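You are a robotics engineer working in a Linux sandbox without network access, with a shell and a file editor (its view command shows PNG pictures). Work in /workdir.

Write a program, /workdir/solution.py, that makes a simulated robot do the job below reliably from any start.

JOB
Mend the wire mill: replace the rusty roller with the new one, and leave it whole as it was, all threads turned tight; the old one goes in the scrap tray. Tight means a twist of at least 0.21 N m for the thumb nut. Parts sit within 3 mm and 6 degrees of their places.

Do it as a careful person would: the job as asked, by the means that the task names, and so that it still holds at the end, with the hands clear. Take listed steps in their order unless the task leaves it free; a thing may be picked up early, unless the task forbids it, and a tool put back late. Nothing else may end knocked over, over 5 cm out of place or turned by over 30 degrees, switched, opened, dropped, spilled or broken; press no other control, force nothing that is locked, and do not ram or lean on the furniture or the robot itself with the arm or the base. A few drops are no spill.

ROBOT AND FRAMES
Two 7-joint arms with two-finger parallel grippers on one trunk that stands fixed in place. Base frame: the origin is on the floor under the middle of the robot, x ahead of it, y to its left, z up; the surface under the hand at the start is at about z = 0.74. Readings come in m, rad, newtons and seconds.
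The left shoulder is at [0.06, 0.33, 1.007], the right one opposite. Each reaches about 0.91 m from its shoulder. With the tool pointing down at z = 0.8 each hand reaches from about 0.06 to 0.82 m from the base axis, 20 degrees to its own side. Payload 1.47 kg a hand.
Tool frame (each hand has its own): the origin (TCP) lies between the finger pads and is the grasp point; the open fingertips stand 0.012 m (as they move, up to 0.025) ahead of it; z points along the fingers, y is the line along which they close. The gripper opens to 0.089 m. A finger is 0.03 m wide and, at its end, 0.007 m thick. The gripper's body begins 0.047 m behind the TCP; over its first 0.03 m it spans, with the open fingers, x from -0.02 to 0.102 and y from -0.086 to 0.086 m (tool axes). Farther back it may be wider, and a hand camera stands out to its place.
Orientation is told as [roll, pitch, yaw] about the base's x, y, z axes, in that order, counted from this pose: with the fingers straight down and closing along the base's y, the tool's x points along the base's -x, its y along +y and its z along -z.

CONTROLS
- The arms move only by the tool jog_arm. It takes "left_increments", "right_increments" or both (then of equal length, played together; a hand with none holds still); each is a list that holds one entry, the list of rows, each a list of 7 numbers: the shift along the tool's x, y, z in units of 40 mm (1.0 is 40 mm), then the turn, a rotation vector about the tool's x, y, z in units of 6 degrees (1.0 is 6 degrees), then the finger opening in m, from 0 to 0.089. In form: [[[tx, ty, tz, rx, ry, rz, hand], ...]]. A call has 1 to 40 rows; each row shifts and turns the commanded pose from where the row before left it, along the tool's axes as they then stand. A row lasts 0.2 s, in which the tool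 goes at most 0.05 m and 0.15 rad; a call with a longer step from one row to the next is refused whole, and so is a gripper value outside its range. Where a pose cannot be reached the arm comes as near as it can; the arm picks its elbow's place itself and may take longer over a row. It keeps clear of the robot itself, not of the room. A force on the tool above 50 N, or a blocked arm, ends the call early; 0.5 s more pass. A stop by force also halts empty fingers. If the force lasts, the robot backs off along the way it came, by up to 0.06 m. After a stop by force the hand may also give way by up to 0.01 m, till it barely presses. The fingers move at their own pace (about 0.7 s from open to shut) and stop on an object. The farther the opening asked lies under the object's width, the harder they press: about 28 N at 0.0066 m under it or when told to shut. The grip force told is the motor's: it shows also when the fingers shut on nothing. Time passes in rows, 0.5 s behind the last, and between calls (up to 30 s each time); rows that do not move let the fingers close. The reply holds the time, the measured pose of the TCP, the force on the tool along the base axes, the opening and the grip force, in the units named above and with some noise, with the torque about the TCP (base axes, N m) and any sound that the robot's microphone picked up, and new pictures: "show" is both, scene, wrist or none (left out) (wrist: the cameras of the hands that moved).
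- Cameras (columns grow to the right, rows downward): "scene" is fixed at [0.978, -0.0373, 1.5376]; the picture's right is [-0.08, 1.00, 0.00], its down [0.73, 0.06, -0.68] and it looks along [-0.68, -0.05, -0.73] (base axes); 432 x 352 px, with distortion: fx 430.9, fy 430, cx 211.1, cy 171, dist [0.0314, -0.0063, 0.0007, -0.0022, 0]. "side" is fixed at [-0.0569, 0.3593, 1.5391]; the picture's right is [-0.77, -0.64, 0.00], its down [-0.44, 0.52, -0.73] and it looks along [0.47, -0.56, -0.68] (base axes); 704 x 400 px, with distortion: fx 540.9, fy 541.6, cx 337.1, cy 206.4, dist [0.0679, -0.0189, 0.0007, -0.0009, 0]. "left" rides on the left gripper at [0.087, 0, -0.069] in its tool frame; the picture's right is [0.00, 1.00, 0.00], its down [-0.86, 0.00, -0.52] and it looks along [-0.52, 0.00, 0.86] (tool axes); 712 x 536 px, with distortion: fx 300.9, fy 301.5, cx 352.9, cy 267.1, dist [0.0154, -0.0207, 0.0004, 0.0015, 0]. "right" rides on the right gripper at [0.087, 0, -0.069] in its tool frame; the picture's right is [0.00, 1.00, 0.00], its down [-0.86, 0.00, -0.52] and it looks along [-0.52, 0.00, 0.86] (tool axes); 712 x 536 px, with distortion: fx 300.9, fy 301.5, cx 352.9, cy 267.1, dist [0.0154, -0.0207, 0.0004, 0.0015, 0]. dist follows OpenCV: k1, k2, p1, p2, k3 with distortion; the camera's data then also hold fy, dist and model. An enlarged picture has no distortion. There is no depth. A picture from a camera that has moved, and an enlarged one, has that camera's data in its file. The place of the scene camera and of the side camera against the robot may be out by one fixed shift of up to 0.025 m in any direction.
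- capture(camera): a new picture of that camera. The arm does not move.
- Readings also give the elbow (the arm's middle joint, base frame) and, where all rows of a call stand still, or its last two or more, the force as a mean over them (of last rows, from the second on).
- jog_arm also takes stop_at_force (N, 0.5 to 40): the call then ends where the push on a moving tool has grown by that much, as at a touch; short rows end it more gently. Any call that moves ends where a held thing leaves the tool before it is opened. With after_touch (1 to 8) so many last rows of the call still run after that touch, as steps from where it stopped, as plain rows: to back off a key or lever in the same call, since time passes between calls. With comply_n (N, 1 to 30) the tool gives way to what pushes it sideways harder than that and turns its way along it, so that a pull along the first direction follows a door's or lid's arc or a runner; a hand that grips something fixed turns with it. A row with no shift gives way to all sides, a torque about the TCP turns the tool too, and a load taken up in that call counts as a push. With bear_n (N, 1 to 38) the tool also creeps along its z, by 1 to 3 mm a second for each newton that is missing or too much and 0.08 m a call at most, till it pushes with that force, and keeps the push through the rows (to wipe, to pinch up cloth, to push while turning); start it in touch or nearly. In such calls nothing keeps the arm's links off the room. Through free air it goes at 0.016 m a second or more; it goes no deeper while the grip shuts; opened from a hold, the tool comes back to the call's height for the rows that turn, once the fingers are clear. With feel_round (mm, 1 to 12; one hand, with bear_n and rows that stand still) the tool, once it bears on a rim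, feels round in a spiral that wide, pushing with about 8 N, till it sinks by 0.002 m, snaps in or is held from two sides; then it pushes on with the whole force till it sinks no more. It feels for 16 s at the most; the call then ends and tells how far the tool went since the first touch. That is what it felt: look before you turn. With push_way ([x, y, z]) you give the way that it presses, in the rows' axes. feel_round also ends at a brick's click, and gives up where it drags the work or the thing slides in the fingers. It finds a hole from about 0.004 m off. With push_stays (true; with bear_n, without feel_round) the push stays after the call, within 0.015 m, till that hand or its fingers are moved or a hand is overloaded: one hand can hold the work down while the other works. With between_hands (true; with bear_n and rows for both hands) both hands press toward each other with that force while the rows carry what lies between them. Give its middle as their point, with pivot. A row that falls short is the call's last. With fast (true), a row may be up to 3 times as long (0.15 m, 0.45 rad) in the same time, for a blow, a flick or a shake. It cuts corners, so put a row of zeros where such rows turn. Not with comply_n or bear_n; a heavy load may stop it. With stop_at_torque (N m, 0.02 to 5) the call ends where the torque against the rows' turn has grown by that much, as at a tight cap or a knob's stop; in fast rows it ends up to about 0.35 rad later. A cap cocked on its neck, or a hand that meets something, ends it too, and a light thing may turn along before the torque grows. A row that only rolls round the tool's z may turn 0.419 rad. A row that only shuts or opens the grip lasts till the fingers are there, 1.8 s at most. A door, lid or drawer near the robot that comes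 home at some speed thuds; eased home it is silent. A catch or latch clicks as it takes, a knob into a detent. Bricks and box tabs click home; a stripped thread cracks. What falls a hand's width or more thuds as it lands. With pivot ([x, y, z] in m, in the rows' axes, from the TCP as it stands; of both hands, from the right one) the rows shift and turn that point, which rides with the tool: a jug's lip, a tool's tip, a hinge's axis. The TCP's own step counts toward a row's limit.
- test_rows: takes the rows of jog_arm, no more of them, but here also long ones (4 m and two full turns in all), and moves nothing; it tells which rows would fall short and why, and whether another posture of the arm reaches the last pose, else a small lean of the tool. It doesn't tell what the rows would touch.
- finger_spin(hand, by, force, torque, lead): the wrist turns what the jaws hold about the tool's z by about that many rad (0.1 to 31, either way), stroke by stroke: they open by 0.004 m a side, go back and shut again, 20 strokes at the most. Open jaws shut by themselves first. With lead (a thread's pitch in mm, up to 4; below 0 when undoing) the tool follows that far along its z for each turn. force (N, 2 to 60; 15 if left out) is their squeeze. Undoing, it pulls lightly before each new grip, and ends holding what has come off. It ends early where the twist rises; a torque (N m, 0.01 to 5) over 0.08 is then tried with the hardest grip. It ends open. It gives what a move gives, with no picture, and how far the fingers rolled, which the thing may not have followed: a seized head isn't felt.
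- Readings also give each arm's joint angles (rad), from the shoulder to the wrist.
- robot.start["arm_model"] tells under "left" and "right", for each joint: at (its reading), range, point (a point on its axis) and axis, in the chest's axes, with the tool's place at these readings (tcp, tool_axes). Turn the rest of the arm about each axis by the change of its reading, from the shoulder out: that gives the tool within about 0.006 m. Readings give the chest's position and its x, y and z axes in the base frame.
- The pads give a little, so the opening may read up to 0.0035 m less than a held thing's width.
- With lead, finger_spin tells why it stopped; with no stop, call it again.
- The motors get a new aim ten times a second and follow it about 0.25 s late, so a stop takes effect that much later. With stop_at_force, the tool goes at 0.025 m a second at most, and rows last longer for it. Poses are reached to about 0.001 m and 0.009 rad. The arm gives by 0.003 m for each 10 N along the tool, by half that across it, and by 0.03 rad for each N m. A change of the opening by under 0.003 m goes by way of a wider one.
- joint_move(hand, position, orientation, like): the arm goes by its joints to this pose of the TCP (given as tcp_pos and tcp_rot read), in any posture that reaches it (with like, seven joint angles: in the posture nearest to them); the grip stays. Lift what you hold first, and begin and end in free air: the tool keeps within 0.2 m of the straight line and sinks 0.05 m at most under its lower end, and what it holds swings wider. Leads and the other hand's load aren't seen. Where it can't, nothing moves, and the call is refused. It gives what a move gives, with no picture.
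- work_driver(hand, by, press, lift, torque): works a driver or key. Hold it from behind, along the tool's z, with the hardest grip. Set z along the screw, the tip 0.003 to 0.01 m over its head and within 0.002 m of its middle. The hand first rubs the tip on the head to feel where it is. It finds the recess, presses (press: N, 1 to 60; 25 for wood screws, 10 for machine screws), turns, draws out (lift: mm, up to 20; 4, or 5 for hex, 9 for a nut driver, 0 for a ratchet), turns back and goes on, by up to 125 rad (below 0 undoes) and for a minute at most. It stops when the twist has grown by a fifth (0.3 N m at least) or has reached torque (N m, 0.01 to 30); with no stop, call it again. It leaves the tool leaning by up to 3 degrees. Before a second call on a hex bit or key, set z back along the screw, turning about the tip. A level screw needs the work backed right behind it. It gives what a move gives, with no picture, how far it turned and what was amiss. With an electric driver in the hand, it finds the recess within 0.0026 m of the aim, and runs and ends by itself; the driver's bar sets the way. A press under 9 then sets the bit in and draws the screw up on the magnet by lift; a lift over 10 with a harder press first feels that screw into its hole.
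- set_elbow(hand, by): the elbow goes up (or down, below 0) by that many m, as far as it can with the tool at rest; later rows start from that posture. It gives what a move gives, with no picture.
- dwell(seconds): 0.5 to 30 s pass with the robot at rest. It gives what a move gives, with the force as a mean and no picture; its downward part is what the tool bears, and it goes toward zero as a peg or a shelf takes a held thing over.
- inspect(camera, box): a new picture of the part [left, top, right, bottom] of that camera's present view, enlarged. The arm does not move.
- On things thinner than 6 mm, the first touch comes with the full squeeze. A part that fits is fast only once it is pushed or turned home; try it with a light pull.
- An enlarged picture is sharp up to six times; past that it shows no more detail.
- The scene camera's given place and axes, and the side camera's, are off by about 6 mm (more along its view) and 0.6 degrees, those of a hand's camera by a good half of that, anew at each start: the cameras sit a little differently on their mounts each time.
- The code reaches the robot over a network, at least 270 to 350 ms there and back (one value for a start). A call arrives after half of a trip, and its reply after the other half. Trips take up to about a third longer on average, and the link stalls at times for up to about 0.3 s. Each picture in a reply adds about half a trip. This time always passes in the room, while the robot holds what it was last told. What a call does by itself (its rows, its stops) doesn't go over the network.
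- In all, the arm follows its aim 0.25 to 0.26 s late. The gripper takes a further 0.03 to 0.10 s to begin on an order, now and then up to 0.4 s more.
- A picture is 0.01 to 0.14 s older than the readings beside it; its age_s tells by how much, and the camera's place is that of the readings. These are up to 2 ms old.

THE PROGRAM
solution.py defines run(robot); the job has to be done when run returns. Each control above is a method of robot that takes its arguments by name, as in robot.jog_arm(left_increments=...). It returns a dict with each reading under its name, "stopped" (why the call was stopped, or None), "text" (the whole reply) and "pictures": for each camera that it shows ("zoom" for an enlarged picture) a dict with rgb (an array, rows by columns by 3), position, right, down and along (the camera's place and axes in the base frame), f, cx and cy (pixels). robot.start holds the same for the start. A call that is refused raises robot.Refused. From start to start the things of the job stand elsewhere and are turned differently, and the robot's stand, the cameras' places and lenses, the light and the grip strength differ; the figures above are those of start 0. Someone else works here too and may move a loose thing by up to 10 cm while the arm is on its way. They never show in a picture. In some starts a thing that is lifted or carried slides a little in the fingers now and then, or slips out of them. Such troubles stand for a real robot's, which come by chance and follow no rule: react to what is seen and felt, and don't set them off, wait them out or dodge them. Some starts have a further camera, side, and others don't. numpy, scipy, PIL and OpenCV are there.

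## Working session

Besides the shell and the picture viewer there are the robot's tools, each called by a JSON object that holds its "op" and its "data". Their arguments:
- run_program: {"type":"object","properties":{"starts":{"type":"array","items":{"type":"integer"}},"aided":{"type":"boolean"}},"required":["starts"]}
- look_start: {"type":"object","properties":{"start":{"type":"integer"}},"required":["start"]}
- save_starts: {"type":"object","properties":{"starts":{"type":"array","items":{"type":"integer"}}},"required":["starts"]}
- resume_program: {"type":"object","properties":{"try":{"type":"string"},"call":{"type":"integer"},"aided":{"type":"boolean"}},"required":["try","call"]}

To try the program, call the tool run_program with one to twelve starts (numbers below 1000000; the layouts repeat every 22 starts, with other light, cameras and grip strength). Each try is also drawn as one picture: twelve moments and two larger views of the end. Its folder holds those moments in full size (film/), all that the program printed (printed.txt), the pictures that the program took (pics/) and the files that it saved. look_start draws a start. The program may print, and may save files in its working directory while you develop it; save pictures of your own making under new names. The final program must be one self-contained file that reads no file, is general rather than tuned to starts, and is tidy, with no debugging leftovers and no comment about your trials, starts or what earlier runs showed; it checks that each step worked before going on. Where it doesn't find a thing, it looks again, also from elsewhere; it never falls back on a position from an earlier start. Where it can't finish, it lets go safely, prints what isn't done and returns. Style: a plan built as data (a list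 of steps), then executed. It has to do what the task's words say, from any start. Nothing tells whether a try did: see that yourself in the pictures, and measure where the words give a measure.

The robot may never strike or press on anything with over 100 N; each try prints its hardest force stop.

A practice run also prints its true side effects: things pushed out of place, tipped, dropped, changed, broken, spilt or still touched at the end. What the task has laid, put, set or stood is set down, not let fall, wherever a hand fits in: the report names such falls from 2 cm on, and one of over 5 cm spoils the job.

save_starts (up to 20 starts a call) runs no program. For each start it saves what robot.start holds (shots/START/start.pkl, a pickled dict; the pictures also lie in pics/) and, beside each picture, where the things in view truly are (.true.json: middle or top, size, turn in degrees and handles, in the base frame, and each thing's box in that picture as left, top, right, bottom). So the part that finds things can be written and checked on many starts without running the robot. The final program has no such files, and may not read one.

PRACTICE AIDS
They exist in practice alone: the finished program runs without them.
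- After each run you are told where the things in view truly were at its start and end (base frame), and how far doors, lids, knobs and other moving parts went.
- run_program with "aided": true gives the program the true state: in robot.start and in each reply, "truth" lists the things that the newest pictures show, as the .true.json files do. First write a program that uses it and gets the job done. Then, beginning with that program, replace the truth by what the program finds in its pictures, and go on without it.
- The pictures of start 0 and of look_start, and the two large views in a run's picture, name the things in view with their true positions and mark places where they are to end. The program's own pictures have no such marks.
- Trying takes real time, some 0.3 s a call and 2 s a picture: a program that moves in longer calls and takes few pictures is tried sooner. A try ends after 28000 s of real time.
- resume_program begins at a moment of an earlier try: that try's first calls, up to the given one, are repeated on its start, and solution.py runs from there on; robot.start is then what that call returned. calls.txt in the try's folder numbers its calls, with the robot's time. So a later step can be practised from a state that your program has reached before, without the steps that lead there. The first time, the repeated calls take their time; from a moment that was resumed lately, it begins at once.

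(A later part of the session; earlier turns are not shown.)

```bash
cd /workdir; awk '$1>=138 && $1<=161' runs/015_start9/log.txt | cut -c1-330; echo; awk '$1>=243 && $1<=264' runs/015_start9/log.txt | cut -c1-330; sed -n 60,85p runs/015_start9/calls.txt | cut -c1-200
```

```text
 140.0 #53     jog l 13  [0.4705, -0.0494, 0.9117] [ 0.  -0.3 10.3] F [-0.3, 0.3, 0.2] Tz 0.03 w 0.0412 0.0 q [ 1.01  0.36 -0.3   1.76  0.12  1.04 -2.29] ez 1.2664 
 141.0 #54     jog l 1  [0.4709, -0.0494, 0.9105] [ 0.   0.2 10.6] F [0.3, 0.0, 0.2] Tz -0.02 w 0.0412 0.0 q [ 1.01  0.36 -0.3   1.75  0.13  1.05 -2.3 ] ez 1.2626 
 142.0 #55     jog l 1  [0.4702, -0.0508, 0.9096] [-0.1  0.2 10.1] F [1.1, -0.4, 0.3] Tz 0.01 w 0.0412 0.1 q [ 1.01  0.36 -0.3   1.75  0.13  1.04 -2.3 ] ez 1.2619 
 143.0 #56     jog l 1  [0.4696, -0.05, 0.9106] [ 0.  -0.3 10.6] F [-1.0, -0.1, -0.1] Tz -0.06 w 0.0412 0.2 q [ 1.01  0.36 -0.3   1.76  0.12  1.04 -2.29] ez 1.265 
 143.0 #56 settle [ 0.523  0.217 -0.188 -0.001 -0.286 -0.286]
 144.2 #57     jog l 1  [0.4697, -0.049, 0.9109] [ 0.1 -0.3 10.6] F [0.2, -0.3, -0.7] Tz 0.0 w 0.0314 27.8 q [ 1.01  0.36 -0.3   1.76  0.12  1.04 -2.29] ez 1.265 
 147.4 #58     jog l 12  [0.4696, -0.0494, 0.9117] [  0.3  -0.1 -69.8] F [0.4, 0.2, -1.4] Tz -0.02 w 0.0309 27.9 q [ 1.64  0.62 -1.11  1.74  0.6   1.17  2.28] ez 1.2327 
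 147.4 #58 stroke crank-side nut turned -4.57 height 7.32 False
 148.8 #59     jog l 3 {'stop_at_force': 5} [0.4704, -0.0504, 0.9171] [  0.2  -0.1 -69.5] F [0.3, 0.4, -0.9] Tz 0.02 w 0.0309 27.3 q [ 1.64  0.62 -1.11  1.72  0.59  1.18  2.29] ez 1.2339 
 150.2 #60     jog l 3  [0.469, -0.0498, 0.9389] [  0.2  -0.2 -69.5] F [-0.4, -0.4, -0.1] Tz 0.03 w 0.0309 0.0 q [ 1.65  0.59 -1.13  1.7   0.56  1.22  2.31] ez 1.2393 
 150.2 #60 spot crank-side nut [0.04  0.12  0.011 0.    0.    3.142]
 150.2 #60 travel left cruise 0.940 spare 0.0016 rows 30 [ 0.631 -0.572  0.818  2.496]
 156.8 #61     jog l 30  [0.4688, -0.05, 0.9387] [  0.2  -0.1 -69.5] F [0.5, 0.5, -0.4] Tz 0.01 w 0.0201 0.1 q [ 1.65  0.59 -1.13  1.69  0.56  1.23  2.31] ez 1.2385 heard: thud | stopped in row 1 (left hand): the held thing left the tool; the commanded pose is now the measured one
 156.8 #61 TROUBLE unscrew the crank-side nut the crank-side nut slipped out of the left hand
 156.8 #61 ===== clear the hand
 158.0 #62     jog l 1  [0.4688, -0.05, 0.9387] [  0.2  -0.1 -69.5] F [0.0, -0.3, 0.8] Tz 0.01 w 0.0413 0.1 q [ 1.65  0.59 -1.13  1.69  0.56  1.23  2.31] ez 1.2385 
 159.6 #63     jog l 4  [0.4695, -0.0486, 0.9687] [  0.2  -0.2 -69.5] F [-0.3, -1.0, -0.3] Tz -0.02 w 0.0413 0.0 q [ 1.65  0.56 -1.15  1.64  0.52  1.29  2.33] ez 1.2447 
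 160.9 #64     jog l 2  [0.4702, -0.0494, 1.0134] [  0.2  -0.1 -69.5] F [0.1, 0.0, -0.4] Tz -0.02 w 0.0413 0.0 q [ 1.63  0.53 -1.16  1.53  0.49  1.4   2.36] ez 1.2498 
 160.9 #64 ===== unscrew the crank-side nut
 160.9 #64 ===== unscrew the other nut
 160.9 #64 travel left cruise 0.944 spare 0.0024 rows 35 [ 0.466 -0.496  0.944  1.222]

 243.9 #99     jog l 1  [0.4696, 0.108, 0.9111] [0.  0.3 4. ] F [0.3, -0.6, 0.5] Tz -0.01 w 0.0411 0.0 q [ 0.6   0.05 -0.1   2.14  0.01  0.95 -2.58] ez 1.2966 
 243.9 #99 settle [ 0.591  0.158  0.052  0.001  0.286 -0.344]
 245.1 #100     jog l 1  [0.4695, 0.1087, 0.9111] [0.1 0.3 4. ] F [-0.7, 2.8, 1.0] Tz 0.05 w 0.0313 27.8 q [ 0.6   0.05 -0.1   2.14  0.01  0.95 -2.58] ez 1.2966 
 248.5 #101     jog l 13  [0.4697, 0.1088, 0.9115] [  0.   0. -59.] F [-0.8, 2.8, 0.8] Tz 0.01 w 0.0313 27.3 q [ 0.64  0.05 -0.15  2.15  0.01  0.94  2.6 ] ez 1.2952 
 248.5 #101 stroke other nut turned -5.18 height 8.18 False
 249.9 #102     jog l 3 {'stop_at_force': 5} [0.4697, 0.107, 0.9166] [ -0.1   0.1 -59.1] F [0.2, -0.6, -1.4] Tz -0.01 w 0.0313 27.8 q [ 0.64  0.05 -0.14  2.14  0.01  0.96  2.6 ] ez 1.2964 
 251.3 #103     jog l 3  [0.4705, 0.1083, 0.9366] [ -0.1   0.1 -59.1] F [1.0, 0.1, -0.6] Tz -0.01 w 0.0313 27.4 q [ 0.64  0.02 -0.14  2.1   0.    1.02  2.6 ] ez 1.2979 
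 251.3 #103 spot other nut [0.04  0.12  0.011 0.    0.    3.142]
 251.3 #103 travel left cruise 0.940 spare 0.0025 rows 30 [ 0.631 -0.573  0.817  2.684]
 263.0 #104     jog l 30  [0.5887, -0.0138, 0.8173] [  0.1   0.  120.7] F [0.4, 0.0, -0.6] Tz -0.01 w 0.0313 28.2 q [ 0.42  0.71  0.2   1.48 -0.16  0.97 -0.36] ez 1.1941 
 263.0 #105       truth thumb nut (0.588, -0.013, 0.798) -71.0 0
 263.0 #105       truth thumb nut (0.335, -0.029, 0.748) 44.0 180
 263.0 #105       truth scrap tray (0.334, -0.198, 0.752) -90.0 0
 263.0 #105 view left
 263.0 #105   sight other nut edges 0.77 colours 0.98 [-0.159 -0.942 -0.04   0.288 -0.271 -0.015]
 263.0 #105   sight other nut edges 0.79 colours 0.98 [-0.134 -0.111  0.177  0.382 -0.262 -0.015]
 263.0 #105   sight other nut edges 0.78 colours 0.98 [-0.088 -0.073  0.093  0.2   -0.16  -0.001]
 263.0 #105 hold other nut 1.02 [-0.425 -0.77  16.04  -0.208 -0.342 31.017]
60 150.2 s jog_arm
61 156.8 s jog_arm
62 158.0 s jog_arm
63 159.6 s jog_arm
64 160.9 s jog_arm
65 169.0 s jog_arm
66 170.2 s jog_arm
67 171.2 s jog_arm
68 172.2 s jog_arm
69 174.1 s jog_arm
70 175.7 s jog_arm
71 176.7 s jog_arm
72 177.9 s jog_arm
73 181.3 s jog_arm
74 185.1 s jog_arm
75 186.1 s jog_arm
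76 187.5 s jog_arm
77 190.9 s jog_arm
78 194.7 s jog_arm
79 195.8 s jog_arm
80 197.0 s jog_arm
81 200.4 s jog_arm
82 204.2 s jog_arm
83 205.4 s jog_arm
84 208.8 s jog_arm
85 212.6 s jog_arm
```

View /workdir/runs/015_start9/film.png

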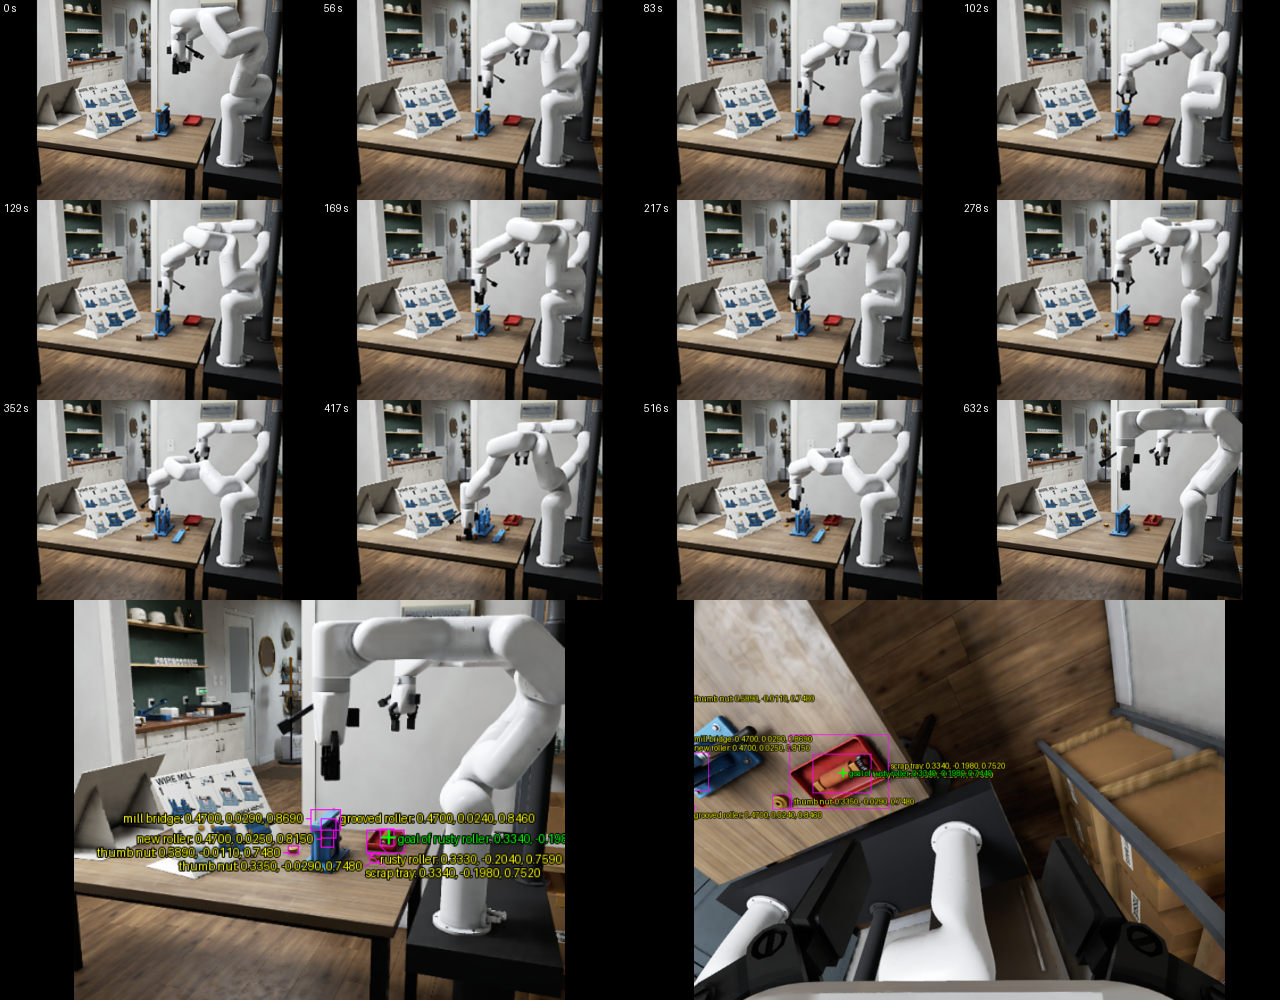

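```bash
cd /workdir; grep -n -B8 -A6 "TROUBLE unscrew" runs/015_start0/log.txt | cut -c1-330; grep "truth thumb" runs/015_start0/log.txt | cut -c1-200; cat runs/015_start0/printed.txt | tail -30
```

```text
120- 125.9 #41     jog r 1  [0.4699, -0.1492, 0.9114] [ 0.3  0.  54.8] F [-0.8, 0.1, 0.3] Tz -0.02 w 0.0318 28.1 q [ 0.24 -0.    0.17  2.21  0.01  0.94  2.6 ] ez 1.3027 
121- 129.4 #42     jog r 13  [0.4702, -0.1494, 0.9121] [ 0.  -0.1 -7.5] F [0.7, 0.8, -0.9] Tz -0.01 w 0.0318 28.2 q [ 0.24 -0.01  0.17  2.22  0.    0.93 -2.6 ] ez 1.2972 
122- 129.4 #42 stroke crank-side nut turned -5.19 height 8.28 False
123- 130.8 #43     jog r 3 {'stop_at_force': 5} [0.4702, -0.1493, 0.918] [ 0.  -0.1 -7.7] F [0.4, -0.4, -1.1] Tz 0.01 w 0.0318 27.4 q [ 0.24 -0.02  0.17  2.21  0.    0.95 -2.59] ez 1.3005 
124- 132.3 #44     jog r 3  [0.4699, -0.1493, 0.9385] [ 0.  -0.2 -7.7] F [0.0, -0.9, -0.2] Tz 0.02 w 0.0318 27.9 q [ 0.24 -0.04  0.17  2.17  0.01  1.01 -2.6 ] ez 1.3001 
125- 132.3 #44 spot crank-side nut [ 0.16   0.08   0.011 -0.     0.     2.356]
126- 132.3 #44 travel right cruise 0.940 spare 0.0019 rows 36 [0.501 0.202 0.818 2.024]
127- 144.8 #45     jog r 36  [0.526, -0.1994, 0.9404] [  -0.3   -0.3 -158.7] F [0.4, -0.5, 0.2] Tz 0.0 w 0.0197 0.0 q [ 0.19  0.08  0.09  2.03 -0.    1.04 -0.1 ] ez 1.2945 heard: thud | stopped in row 24 (right hand): the held thing left the tool; the commanded pose is now the measured one
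128: 144.8 #45 TROUBLE unscrew the crank-side nut the crank-side nut slipped out of the right hand
129- 144.8 #45 ===== clear the hand
130- 146.0 #46     jog r 1  [0.5261, -0.1994, 0.9405] [  -0.3   -0.3 -158.7] F [-0.8, 0.2, -0.2] Tz 0.01 w 0.0407 0.0 q [ 0.19  0.08  0.09  2.03 -0.    1.04 -0.1 ] ez 1.2945 
131- 147.7 #47     jog r 4  [0.526, -0.1993, 0.9705] [  -0.3   -0.2 -158.7] F [-0.6, 0.1, -1.4] Tz 0.03 w 0.0407 0.0 q [ 0.19  0.05  0.09  1.97  0.    1.13 -0.1 ] ez 1.299 
132- 148.9 #48     jog r 2  [0.5251, -0.1994, 1.0147] [  -0.3   -0.3 -158.7] F [-0.7, -0.2, -0.7] Tz 0.02 w 0.0407 0.1 q [ 0.19  0.02  0.09  1.87  0.    1.25 -0.1 ] ez 1.3003 
133- 148.9 #48 ===== unscrew the crank-side nut
134- 148.9 #48 ===== unscrew the other nut
   0.0 #0       truth thumb nut (0.47, 0.009, 0.885) -90.0 0
   0.0 #0       truth thumb nut (0.47, -0.149, 0.885) -90.0 0
 254.0 #90       truth thumb nut (0.352, -0.191, 0.798) -147.0 1
 254.0 #90       truth thumb nut (0.596, -0.208, 0.748) 126.0 180
 264.6 #97       truth thumb nut (0.351, -0.19, 0.748) -147.0 0
Could not unscrew the crank-side nut: the crank-side nut slipped out of the right hand.
Could not screw on the crank-side nut: no hand can get at the crank-side nut.
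Could not screw on the crank-side nut: no hand can get at the crank-side nut.
Could not screw on the crank-side nut: no hand can get at the crank-side nut.
Could not screw on the crank-side nut: no hand can get at the crank-side nut.
Not done: screw on the crank-side nut; screw on the other nut; tighten the other nut; tighten the crank-side nut.
sim time 534.6 calls 238 cpu 76
```

```bash
cd /workdir; grep -v "    jog\|  sight " runs/015_start9/log.txt | cut -c1-200 | awk '$1>=263' | head -150
```

```text
 263.0 #105       truth thumb nut (0.588, -0.013, 0.798) -71.0 0
 263.0 #105       truth thumb nut (0.335, -0.029, 0.748) 44.0 180
 263.0 #105       truth scrap tray (0.334, -0.198, 0.752) -90.0 0
 263.0 #105 view left
 263.0 #105 hold other nut 1.02 [-0.425 -0.77  16.04  -0.208 -0.342 31.017]
 264.9 #106 settle [-0.76  -1.922  0.24   0.123  0.02  -0.181]
 269.3 #108 lowered True [ 0.142  0.121  0.359 -0.066 -0.016 -0.277]
 273.1 #112       truth thumb nut (0.589, -0.011, 0.748) -71.0 0
 273.1 #112 view left
 273.1 #112 ===== lift off the bridge
 273.1 #112 travel left cruise 0.922 spare 0.0037 rows 9 [ 0.509 -0.633  0.987  2.204]
 278.2 #115 view left
 281.1 #117 settle [-0.219  1.177  0.1    0.287  0.114 -0.144]
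 287.0 #120 settle [-0.02  -0.223 -0.4    0.115 -0.172  0.258]
 291.2 #123 spot bridge [-0.   -0.12  0.01 -0.    0.    0.  ]
 291.2 #123 travel left cruise 0.940 spare 0.0146 rows 9 [ 0.418 -0.804  0.817  2.374]
 297.9 #125       truth mill bridge (0.352, 0.031, 0.797) -90.0 0
 297.9 #125 view left
 297.9 #125 hold bridge 1.07 [  -0.442   -0.942   18.613    0.219   -4.505 -179.755]
 300.0 #126 settle [-0.682 -0.53  -0.632 -0.063  0.027 -0.017]
 302.2 #127 lowered True [-0.213 -0.726 16.755 -0.064  0.087  0.016]
 303.6 #128 spot bridge [-0.08 -0.12  0.01 -0.    0.    0.  ]
 303.6 #128 travel left cruise 0.840 spare 0.0137 rows 5 [ 0.363 -0.655  0.819  2.229]
 308.2 #130       truth mill bridge (0.349, 0.108, 0.798) -90.0 3
 308.2 #130 view left
 308.2 #130 hold bridge 0.97 [  -0.59    -1.063   18.568   -1.574   -3.205 -179.847]
 310.2 #131 settle [-1.311 -1.951 -0.702  0.081 -0.023  0.222]
 314.1 #133 lowered True [-2.083 -0.395  0.392 -0.037 -0.084  0.295]
 318.1 #137       truth mill bridge (0.349, 0.111, 0.748) -89.0 0
 318.1 #137 view left
 318.1 #137 ===== take out the grooved roller
 318.1 #137 travel left cruise 0.905 spare 0.0077 rows 8 [ 0.509 -0.633  0.962  2.204]
 323.6 #140 view left
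 326.6 #142 settle [-0.12  -0.023 -0.6   -0.172 -0.     0.2  ]
 330.6 #143 settle [-0.02   0.077  0.5   -0.286  0.001 -0.201]
 335.0 #146 spot grooved roller [0.16  0.1   0.015 0.    0.    2.356]
 335.0 #146 travel left cruise 0.960 spare 0.0103 rows 25 [ 0.688 -0.735  0.821  4.662]
 347.0 #148       truth grooved roller (0.574, -0.127, 0.809) 45.0 0
 347.0 #148 view left
 347.0 #148 hold grooved roller 0.79 [  -1.419   -0.837   16.215   -0.833   -1.381 -179.635]
 349.2 #149 settle [ 0.001 -0.421  0.293 -0.083  0.237 -0.357]
 353.3 #151 lowered True [-0.729  1.074  0.209  0.035 -0.185 -0.105]
 357.1 #155       truth grooved roller (0.573, -0.128, 0.755) 45.0 0
 357.1 #155 view left
 357.1 #155 ===== lay the rusty roller in the scrap tray
 357.1 #155 travel left cruise 0.948 spare 0.0148 rows 23 [ 0.509 -0.633  0.932  2.204]
 366.5 #158 view left
 369.5 #160 settle [-0.52  -1.223 -0.1   -0.286  0.115 -0.028]
 377.5 #165 settle [-0.32  -1.023 -0.6   -0.286  0.115 -0.028]
 384.6 #168 travel left cruise 0.946 spare 0.0038 rows 14 [ 0.592 -1.087  0.866  2.657]
 389.1 #170       truth rusty roller (0.335, -0.198, 0.85) -90.0 0
 389.1 #170 view left
 389.1 #170 hold rusty roller 0.79 [  -1.527   -0.74    17.708    1.776    0.133 -179.736]
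 393.5 #172 settle [ 0.403 -0.007 -0.156 -0.086 -0.215  0.067]
 397.4 #174 lowered True [ 0.147 -1.17   0.061  0.089 -0.185  0.393]
 401.2 #178       truth rusty roller (0.333, -0.204, 0.759) -89.0 0
 401.2 #178 view left
 401.2 #178 ===== put in the new roller
 401.2 #178 travel left cruise 0.947 spare 0.0086 rows 23 [ 0.464 -0.298  0.847  3.993]
 409.8 #181 view left
 412.5 #182 settle [ 0.676 -1.043 -0.3    0.229  0.114 -0.097]
 418.5 #185 settle [ 0.174 -0.059 -0.4    0.229  0.114 -0.097]
 422.1 #187 travel left cruise 0.960 spare 0.0010 rows 23 [ 0.509 -0.633  0.909  2.204]
 430.1 #189       truth new roller (0.473, 0.023, 0.89) -90.0 0
 430.1 #189 view left
 430.1 #189 hold new roller 0.83 [   0.018   -0.776   16.868   -0.125   -0.966 -179.9  ]
 433.4 #191 settle [ 0.374 -0.077  0.259  0.015 -0.321  0.073]
 437.4 #195 settle [-0.428  0.613 -0.547  0.302 -0.03   0.413]
 440.8 #197 put in True [ -0.187  -0.862 -44.834  -0.214   0.023   0.069]
 442.4 #199       truth new roller (0.468, 0.022, 0.877) -90.0 0
 442.4 #199 view left
 442.4 #199 hold new roller 0.83 [   0.038   -0.841   16.856   -0.118   -0.561 -179.883]
 445.5 #201 settle [ 0.295 -0.166  0.451  0.33  -0.212 -0.082]
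 449.7 #205 settle [ 0.295 -0.368  0.152  0.158  0.302 -0.316]
 456.0 #208 put in True [ -0.127  -0.271 -16.348  -0.186   0.19    0.144]
 458.9 #210       truth new roller (0.467, 0.023, 0.876) -90.0 0
 458.9 #210 view left
 458.9 #210 hold new roller 0.81 [   0.117   -0.836   16.855   -0.182   -0.399 -179.911]
 461.9 #212 settle [-0.139  0.063 -0.549  0.262 -0.056  0.061]
 465.9 #216 settle [-0.137 -0.335 -0.147  0.262 -0.17   0.061]
 469.1 #218 put in True [ -0.333  -0.746 -47.545  -0.025   0.517  -0.056]
 470.5 #220       truth new roller (0.468, 0.023, 0.876) -90.0 1
 470.5 #220 view left
 470.5 #220 hold new roller 0.81 [   0.055   -0.845   16.947   -0.301    0.11  -179.861]
 475.8 #224 settle [-0.025  0.791  0.25   0.068 -0.094 -0.463]
 479.8 #228 settle [-0.624 -0.51  -0.45   0.184  0.192 -0.004]
 482.9 #230 put in True [ -0.381   0.148 -46.75   -0.044  -0.324   0.11 ]
 484.3 #232       truth new roller (0.47, 0.023, 0.877) -90.0 0
 484.3 #232 view left
 484.3 #232 hold new roller 0.82 [   0.202   -0.863   16.834   -0.433    0.411 -179.842]
 489.4 #236 settle [-1.099 -0.175  0.443  0.089  0.392 -0.386]
 493.5 #240 settle [ 0.195 -0.765 -1.065 -0.024  0.103  0.243]
 503.2 #245 put in True [-0.005  0.033 -0.661  0.147  0.391 -0.1  ]
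 507.2 #248 travel left cruise 0.906 spare 0.0250 rows 2 [ 0.509 -0.633  0.93   2.204]
 508.4 #250       truth new roller (0.47, 0.025, 0.815) -90.0 0
 508.4 #250 view left
 508.4 #250 ===== put back the grooved roller
 508.4 #250 travel left cruise 0.947 spare 0.0139 rows 23 [ 0.688 -0.737  0.847  4.661]
 517.1 #253 view left
 517.1 #253 settle [-0.654  1.253  0.     0.04   0.247  0.88 ]
 526.5 #258 settle [ 1.532  0.67  -0.    -0.172  0.    -0.044]
 529.5 #260 travel left cruise 0.960 spare 0.0010 rows 25 [ 0.51  -0.635  0.908  2.206]
 537.2 #262       truth grooved roller (0.469, 0.022, 0.892) -90.0 0
 537.2 #262 view left
 537.2 #262 hold grooved roller 0.81 [  -0.863   -0.81    17.218    1.269   -0.14  -179.872]
 540.3 #264 settle [-0.05   0.442  0.525 -0.09  -0.235  0.095]
 544.4 #268 settle [ 0.055 -0.158  0.228 -0.205 -0.35   0.152]
 550.0 #271 put in True [-0.148 -0.458  0.525 -0.088 -0.407 -0.077]
 553.8 #275       truth grooved roller (0.47, 0.024, 0.846) -90.0 0
 553.8 #275 view left
 553.8 #275 ===== put back the bridge
 553.8 #275 travel left cruise 0.921 spare 0.0101 rows 8 [ 0.364 -0.65   0.841  2.228]
 558.7 #278 view left
 561.1 #279 settle [-0.138 -0.635 -0.3    0.115  0.     0.121]
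 567.1 #282 settle [-0.044  0.166  0.5   -0.114 -0.115  0.121]
 568.5 #283 TROUBLE put back the bridge the fingers missed the bridge
 568.5 #283 ===== clear the hand
 572.7 #286 ===== put back the bridge
 574.0 #288       truth mill bridge (0.258, 0.14, 0.748) -90.0 0
 574.0 #288 view left
 574.0 #288 search bridge 1.12 [ 0.258  0.139  0.75  -0.     0.    -1.567]
 574.0 #288 travel left cruise 0.841 spare 0.0250 rows 4 [ 0.275 -0.767  0.841  2.341]
 578.6 #290 view left
 582.0 #292 settle [-0.588  0.114 -0.199 -0.115 -0.114 -0.159]
 589.8 #297 settle [ 0.414 -0.683  0.     0.402 -0.343  0.358]
 592.4 #299 travel left cruise 0.940 spare 0.0010 rows 12 [ 0.509 -0.634  0.931  2.204]
 596.1 #301       truth mill bridge (0.473, 0.028, 0.912) -90.0 1
 596.1 #301 view left
 596.1 #301 hold bridge 1.02 [   2.467   -0.994   16.505    0.485   -1.813 -179.924]
 599.2 #303 settle [ 0.733 -0.145  0.275  0.164 -0.14  -0.134]
 603.2 #307 settle [ 0.334 -0.05   0.071  0.05  -0.2   -0.248]
 608.3 #310 put in True [-0.262 -0.362 -0.526 -0.066  0.207  0.031]
 612.3 #313 travel left cruise 0.961 spare 0.0250 rows 2 [ 0.509 -0.633  0.961  2.203]
 613.6 #315       truth mill bridge (0.47, 0.029, 0.869) -90.0 0
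 613.6 #315 view left
 613.6 #315 ===== screw on the crank-side nut
 613.6 #315 TROUBLE screw on the crank-side nut no hand can get at the crank-side nut
 613.6 #315 ===== clear the hand
 617.5 #317 ===== screw on the crank-side nut
 617.5 #317 TROUBLE screw on the crank-side nut no hand can get at the crank-side nut
 617.5 #317 ===== clear the hand
 620.6 #319 ===== screw on the crank-side nut
 620.6 #319 TROUBLE screw on the crank-side nut no hand can get at the crank-side nut
 620.6 #319 ===== clear the hand
 623.8 #321 ===== screw on the crank-side nut
 623.8 #321 TROUBLE screw on the crank-side nut no hand can get at the crank-side nut
 623.8 #321 ===== clear the hand
 626.8 #323 ===== withdraw the hand
 626.8 #323 travel left cruise 1.100 spare 0.0250 rows 18 [0.3   0.436 1.1   3.142]
```

```bash
cd /workdir; ls -la --time-style=full-iso runs/015_start*/{log.txt,film.png,solution.py}; ls -la --time-style=full-iso solution.py; grep -v "    jog\|  sight " runs/015_start6/log.txt | cut -c1-200 | awk '$1>=20' | grep -v "settle\|view " | head -170
```

```text
-rw-r--r-- 1 agent agent 1381409 1970-01-01 00:00:00.000000000 +0000 runs/015_start0/film.png
-rw-r--r-- 1 agent agent   59918 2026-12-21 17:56:11.459337751 +0000 runs/015_start0/log.txt
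-rw-r--r-- 1 agent agent   68902 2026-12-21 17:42:50.130934131 +0000 runs/015_start0/solution.py
-rw-r--r-- 1 agent agent 1475230 1970-01-01 00:00:00.000000000 +0000 runs/015_start6/film.png
-rw-r--r-- 1 agent agent  102269 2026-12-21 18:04:41.551355331 +0000 runs/015_start6/log.txt
-rw-r--r-- 1 agent agent   68902 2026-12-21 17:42:50.231794370 +0000 runs/015_start6/solution.py
-rw-r--r-- 1 agent agent 1308336 1970-01-01 00:00:00.000000000 +0000 runs/015_start9/film.png
-rw-r--r-- 1 agent agent   80599 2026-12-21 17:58:04.247341638 +0000 runs/015_start9/log.txt
-rw-r--r-- 1 agent agent   68902 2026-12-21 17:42:52.305319853 +0000 runs/015_start9/solution.py
-rw-r--r-- 1 agent agent 68902 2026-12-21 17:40:35.841831773 +0000 solution.py
  22.7 #7 travel left cruise 1.049 spare 0.0250 rows 12 [ 0.636 -0.303  1.05   5.236]
  26.7 #9 calibrate [np.float64(0.61), np.float64(0.66), np.float64(0.67), np.float64(0.67), np.float64(0.64), np.float64(0.61)]
  26.7 #9 mill [ 0.664  0.142  0.74  -0.    -0.    -0.786] [np.float64(0.62), np.float64(0.67), np.float64(0.67), np.float64(0.69), np.float64(0.63), np.float64(0.58)] [-0.583 -3.959  8.066 -0.091 -0.
  26.7 #9 leaflet [(np.float64(0.83), [0.066, 0.17, -0.086]), (np.float64(0.8), [0.075, 0.17, -0.086]), (np.float64(0.8), [0.075, 0.17, -0.086]), (np.float64(0.77), [0.066, 0.16, 0.001]), (np.float64(
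  26.7 #9 search scrap tray 0.85 [ 0.727 -0.11   0.74   0.    -0.    -0.798]
  26.7 #9 search new roller 0.89 [ 0.539  0.083  0.755  0.     0.    -1.558]
  26.7 #9 ===== unscrew the crank-side nut
  26.7 #9 travel left cruise 0.922 spare 0.0087 rows 33 [ 0.704 -0.355  0.922  1.222]
  67.1 #17 stroke crank-side nut turned -5.04 height 1.00 False
  77.4 #21 stroke crank-side nut turned -4.93 height 1.98 False
  86.1 #24 stroke crank-side nut turned -4.93 height 2.96 False
  97.0 #29 stroke crank-side nut turned -4.92 height 3.94 False
 107.9 #34 stroke crank-side nut turned -4.93 height 4.92 False
 116.9 #37 stroke crank-side nut turned -4.93 height 5.90 False
 128.5 #42 stroke crank-side nut turned -4.88 height 6.87 False
 141.2 #48 stroke crank-side nut turned -4.90 height 7.85 False
 143.7 #50 spot crank-side nut [-0.16  -0.06   0.011  0.     0.     3.142]
 143.7 #50 travel left cruise 0.960 spare 0.0010 rows 29 [ 0.463 -0.256  0.818  2.458]
 158.0 #52       truth thumb nut (0.505, 0.214, 0.798) -66.0 0
 158.0 #52 hold crank-side nut 1.02 [ 0.76   0.471 16.779 -0.056  0.041 -8.739]
 164.6 #55 lowered True [-1.732 -0.23   0.225  0.207  0.246  0.306]
 168.9 #59       truth thumb nut (0.609, 0.197, 0.885) -45.0 0
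 168.9 #59       truth thumb nut (0.51, 0.212, 0.748) -66.0 0
 168.9 #59 ===== unscrew the other nut
 168.9 #59 travel left cruise 0.943 spare 0.0008 rows 14 [ 0.564 -0.237  0.944  1.222]
 186.1 #67 stroke other nut turned -4.88 height 0.97 False
 195.0 #70 stroke other nut turned -4.64 height 1.89 False
 205.7 #75 stroke other nut turned -4.67 height 2.82 False
 216.7 #79 stroke other nut turned -4.65 height 3.75 False
 226.0 #82 stroke other nut turned -4.66 height 4.68 False
 235.8 #86 stroke other nut turned -4.69 height 5.61 False
 247.2 #91 stroke other nut turned -4.69 height 6.54 False
 257.6 #95 stroke other nut turned -4.69 height 7.47 False
 260.5 #97 spot other nut [-0.14  -0.14   0.011  0.    -0.    -2.356]
 260.5 #97 travel left cruise 0.940 spare 0.0018 rows 24 [ 0.447 -0.436  0.818  3.614]
 270.3 #99       truth thumb nut (0.465, 0.142, 0.799) -65.0 0
 270.3 #99 hold other nut 0.99 [-0.074  0.619 16.932 -0.689 -1.439  2.123]
 276.7 #102 lowered True [ 0.554 -0.665 -0.236 -0.022 -0.077  0.156]
 281.0 #106       truth thumb nut (0.467, 0.143, 0.748) -65.0 0
 281.0 #106       truth thumb nut (0.51, 0.212, 0.748) -66.0 0
 281.0 #106 ===== lift off the bridge
 281.0 #106 travel left cruise 0.840 spare 0.0042 rows 9 [ 0.633 -0.302  0.987  2.657]
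 303.4 #120 spot bridge [-0.24   0.     0.01  -0.    -0.     1.571]
 303.4 #120 travel left cruise 0.940 spare 0.0045 rows 18 [ 0.435 -0.042  0.817  3.968]
 311.5 #122       truth mill bridge (0.495, 0.313, 0.797) 45.0 0
 311.5 #122 hold bridge 1.00 [  0.653   0.489  17.547  -0.703  -0.141 179.954]
 317.9 #125 lowered True [-0.261  0.042 -0.04  -0.14   0.047  0.113]
 322.2 #129       truth mill bridge (0.494, 0.311, 0.748) 45.0 0
 322.2 #129 ===== take out the grooved roller
 322.2 #129 travel left cruise 0.942 spare 0.0080 rows 17 [ 0.633 -0.302  0.962  2.657]
 347.6 #142 spot grooved roller [ 0.08  -0.2    0.015 -0.    -0.     1.571]
 347.6 #142 travel left cruise 0.960 spare 0.0103 rows 19 [ 0.647 -0.641  0.822  4.567]
 359.2 #144       truth grooved roller (0.583, -0.053, 0.807) 45.0 0
 359.2 #144 hold grooved roller 0.78 [  1.38    0.444  16.406  -0.097  -0.105 179.97 ]
 365.6 #147 lowered True [ 0.179  0.44   0.5   -0.048 -0.11  -0.301]
 370.1 #151       truth grooved roller (0.581, -0.052, 0.755) 45.0 0
 370.1 #151 ===== lay the rusty roller in the scrap tray
 370.1 #151 travel left cruise 0.847 spare 0.0004 rows 14 [ 0.633 -0.302  0.932  2.657]
 391.4 #161 spot rusty roller [-0.06  -0.24   0.015 -0.    -0.    -0.   ]
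 391.4 #161 travel left cruise 0.920 spare 0.0036 rows 12 [ 0.503 -0.678  0.822  3.033]
 402.6 #163       truth rusty roller (0.456, 0.01, 0.807) -45.0 0
 402.6 #163 hold rusty roller 0.80 [   0.481    0.461   16.634   -0.297   -0.419 -179.864]
 409.1 #166 lowered True [ 0.051 -0.478  0.463 -0.095 -0.075  0.026]
 413.4 #170       truth rusty roller (0.455, 0.011, 0.755) -45.0 0
 413.4 #170 travel left cruise 0.848 spare 0.0250 rows 18 [0.3   0.436 1.1   3.142]
 419.6 #171 travel right cruise 0.847 spare 0.0250 rows 20 [0.522 0.724 0.847 1.628]
 440.7 #182 travel right cruise 0.840 spare 0.0119 rows 12 [0.701 0.319 0.867 2.025]
 444.2 #184       truth rusty roller (0.729, -0.114, 0.849) -46.0 0
 444.2 #184 hold rusty roller 0.79 [ -0.247  -1.313  18.973  -2.342   1.132 179.924]
 453.5 #188 lowered True [ 0.161  0.451 -0.661 -0.205  0.174 -0.218]
 457.8 #192       truth rusty roller (0.733, -0.117, 0.759) -45.0 0
 457.8 #192 ===== put in the new roller
 457.8 #192 travel right cruise 0.852 spare 0.0250 rows 20 [ 0.3   -0.436  1.1    3.142]
 463.9 #193 travel left cruise 0.847 spare 0.0032 rows 17 [ 0.539 -0.476  0.847  2.06 ]
 479.2 #200 travel left cruise 0.940 spare 0.0010 rows 11 [ 0.633 -0.303  0.908  2.658]
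 483.2 #202       truth new roller (0.669, 0.136, 0.891) -45.0 0
 483.2 #202 hold new roller 0.80 [  0.507   0.444  16.518   0.185  -0.542 179.955]
 499.0 #212 put in True [ -0.305   0.    -12.784   0.231  -0.111   0.023]
 502.0 #214       truth new roller (0.668, 0.14, 0.877) -45.0 0
 502.0 #214 hold new roller 0.77 [  0.501   0.439  16.589   0.268  -0.81  179.942]
 516.4 #224 put in True [  0.815   0.155 -28.917  -0.      0.     -0.161]
 518.7 #226       truth new roller (0.667, 0.139, 0.879) -45.0 0
 518.7 #226 hold new roller 0.78 [  0.292   0.462  16.732   0.091  -0.71  179.973]
 536.4 #237 put in True [-0.332  0.038  0.529 -0.121  0.058 -0.015]
 540.6 #240 travel left cruise 0.907 spare 0.0250 rows 2 [ 0.633 -0.302  0.93   2.659]
 541.9 #242       truth new roller (0.669, 0.138, 0.815) -45.0 0
 541.9 #242 ===== put back the grooved roller
 541.9 #242 travel left cruise 0.907 spare 0.0042 rows 15 [ 0.645 -0.641  0.847  4.566]
 558.3 #249 travel left cruise 0.960 spare 0.0010 rows 19 [ 0.633 -0.303  0.908  2.658]
 564.1 #251       truth grooved roller (0.67, 0.138, 0.891) -45.0 0
 564.1 #251 hold grooved roller 0.79 [   0.709    0.529   16.926    0.729   -0.581 -179.727]
 579.2 #261 put in True [ 0.091  0.083  0.723 -0.141 -0.236  0.109]
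 583.5 #265       truth grooved roller (0.668, 0.139, 0.846) -45.0 0
 583.5 #265 ===== put back the bridge
 583.5 #265 travel left cruise 0.942 spare 0.0072 rows 17 [ 0.434 -0.043  0.841  3.972]
 604.6 #276 travel left cruise 0.940 spare 0.0010 rows 18 [ 0.632 -0.302  0.931  2.657]
 610.2 #278       truth mill bridge (0.664, 0.143, 0.913) -45.0 0
 610.2 #278 hold bridge 0.89 [   1.776    0.304   16.304    0.83    -0.791 -179.979]
 624.9 #288 put in True [ 0.542 -0.392 -0.303  0.012 -0.127  0.026]
 629.2 #291 travel left cruise 0.961 spare 0.0250 rows 2 [ 0.633 -0.302  0.961  2.662]
 630.6 #293       truth mill bridge (0.664, 0.142, 0.869) -45.0 0
 630.6 #293 ===== screw on the crank-side nut
 630.6 #293 travel left cruise 0.943 spare 0.0048 rows 8 [ 0.465 -0.256  0.842  2.616]
 648.1 #303 travel left cruise 0.940 spare 0.0010 rows 24 [ 0.704 -0.355  0.922  5.061]
 655.9 #305       truth thumb nut (0.718, 0.084, 0.903) 67.0 1
 655.9 #305 hold crank-side nut 0.84 [ 0.581  0.377 16.916  0.067 -0.171 -0.037]
 666.0 #312 on stud [ 0.546  0.91  -7.284  0.182 -0.286  0.231]
 685.4 #320 stroke crank-side nut turned 5.08 height 6.32 False
 694.1 #323 stroke crank-side nut turned 4.99 height 5.32 False
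 703.4 #326 stroke crank-side nut turned 4.99 height 4.33 False
 713.6 #330 stroke crank-side nut turned 4.99 height 3.34 False
 723.5 #334 stroke crank-side nut turned 4.99 height 2.35 False
 734.3 #339 stroke crank-side nut turned 4.99 height 1.35 False
 744.2 #343 stroke crank-side nut turned 4.74 height 0.41 True
 748.0 #346 ===== screw on the other nut
 748.0 #346 travel left cruise 0.943 spare 0.0010 rows 23 [ 0.447 -0.431  0.842  3.574]
 756.3 #349       truth thumb nut (0.467, 0.143, 0.748) -65.0 0
 756.3 #349       truth thumb nut (0.721, 0.086, 0.885) 4.0 0
 766.1 #354 travel left cruise 0.940 spare 0.0010 rows 18 [ 0.564 -0.237  0.939  5.061]
 771.8 #356       truth thumb nut (0.609, 0.2, 0.922) 30.0 0
 771.8 #356 hold other nut 1.01 [ 1.15   0.672 16.584 -0.266 -0.956  0.121]
 782.6 #364 on stud [-0.24   0.776 -7.043 -0.264 -0.097 -0.052]
 801.6 #372 stroke other nut turned 4.67 height 6.40 False
 810.0 #375 stroke other nut turned 4.64 height 5.48 False
 819.8 #379 stroke other nut turned 4.63 height 4.56 False
 830.7 #384 stroke other nut turned 4.63 height 3.64 False
 840.1 #388 stroke other nut turned 4.63 height 2.71 False
 848.4 #391 stroke other nut turned 4.63 height 1.79 False
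 860.0 #397 stroke other nut turned 4.64 height 0.87 False
 867.4 #401 stroke other nut turned 0.17 height 0.84 True
 871.6 #404 ===== tighten the other nut
 871.6 #404 travel left cruise 0.944 spare 0.0024 rows 6 [ 0.564 -0.237  0.944  5.061]
 890.6 #414 stroke other nut turned 1.32 height -0.26 True
 894.6 #417 travel left cruise 0.978 spare 0.0250 rows 2 [ 0.564 -0.237  0.978  3.66 ]
 896.0 #419       truth grooved roller (0.668, 0.139, 0.845) -45.0 0
 896.0 #419       truth mill bridge (0.665, 0.142, 0.868) -45.0 0
 896.0 #419       truth thumb nut (0.609, 0.197, 0.885) -52.0 0
 896.0 #419       truth thumb nut (0.721, 0.086, 0.885) 4.0 0
 896.0 #419 ===== tighten the crank-side nut
 896.0 #419 travel left cruise 0.942 spare 0.0004 rows 11 [ 0.704 -0.355  0.922  5.061]
 911.0 #426 stroke crank-side nut turned 0.51 height -0.10 True
 914.6 #429 travel left cruise 0.925 spare 0.0191 rows 3 [ 0.667 -0.355  0.978  4.542]
 916.2 #431       truth thumb nut (0.721, 0.086, 0.885) -8.0 0
 916.2 #431 ===== withdraw the hand
 916.2 #431 travel left cruise 0.977 spare 0.0250 rows 20 [0.3   0.436 1.1   3.142]
```

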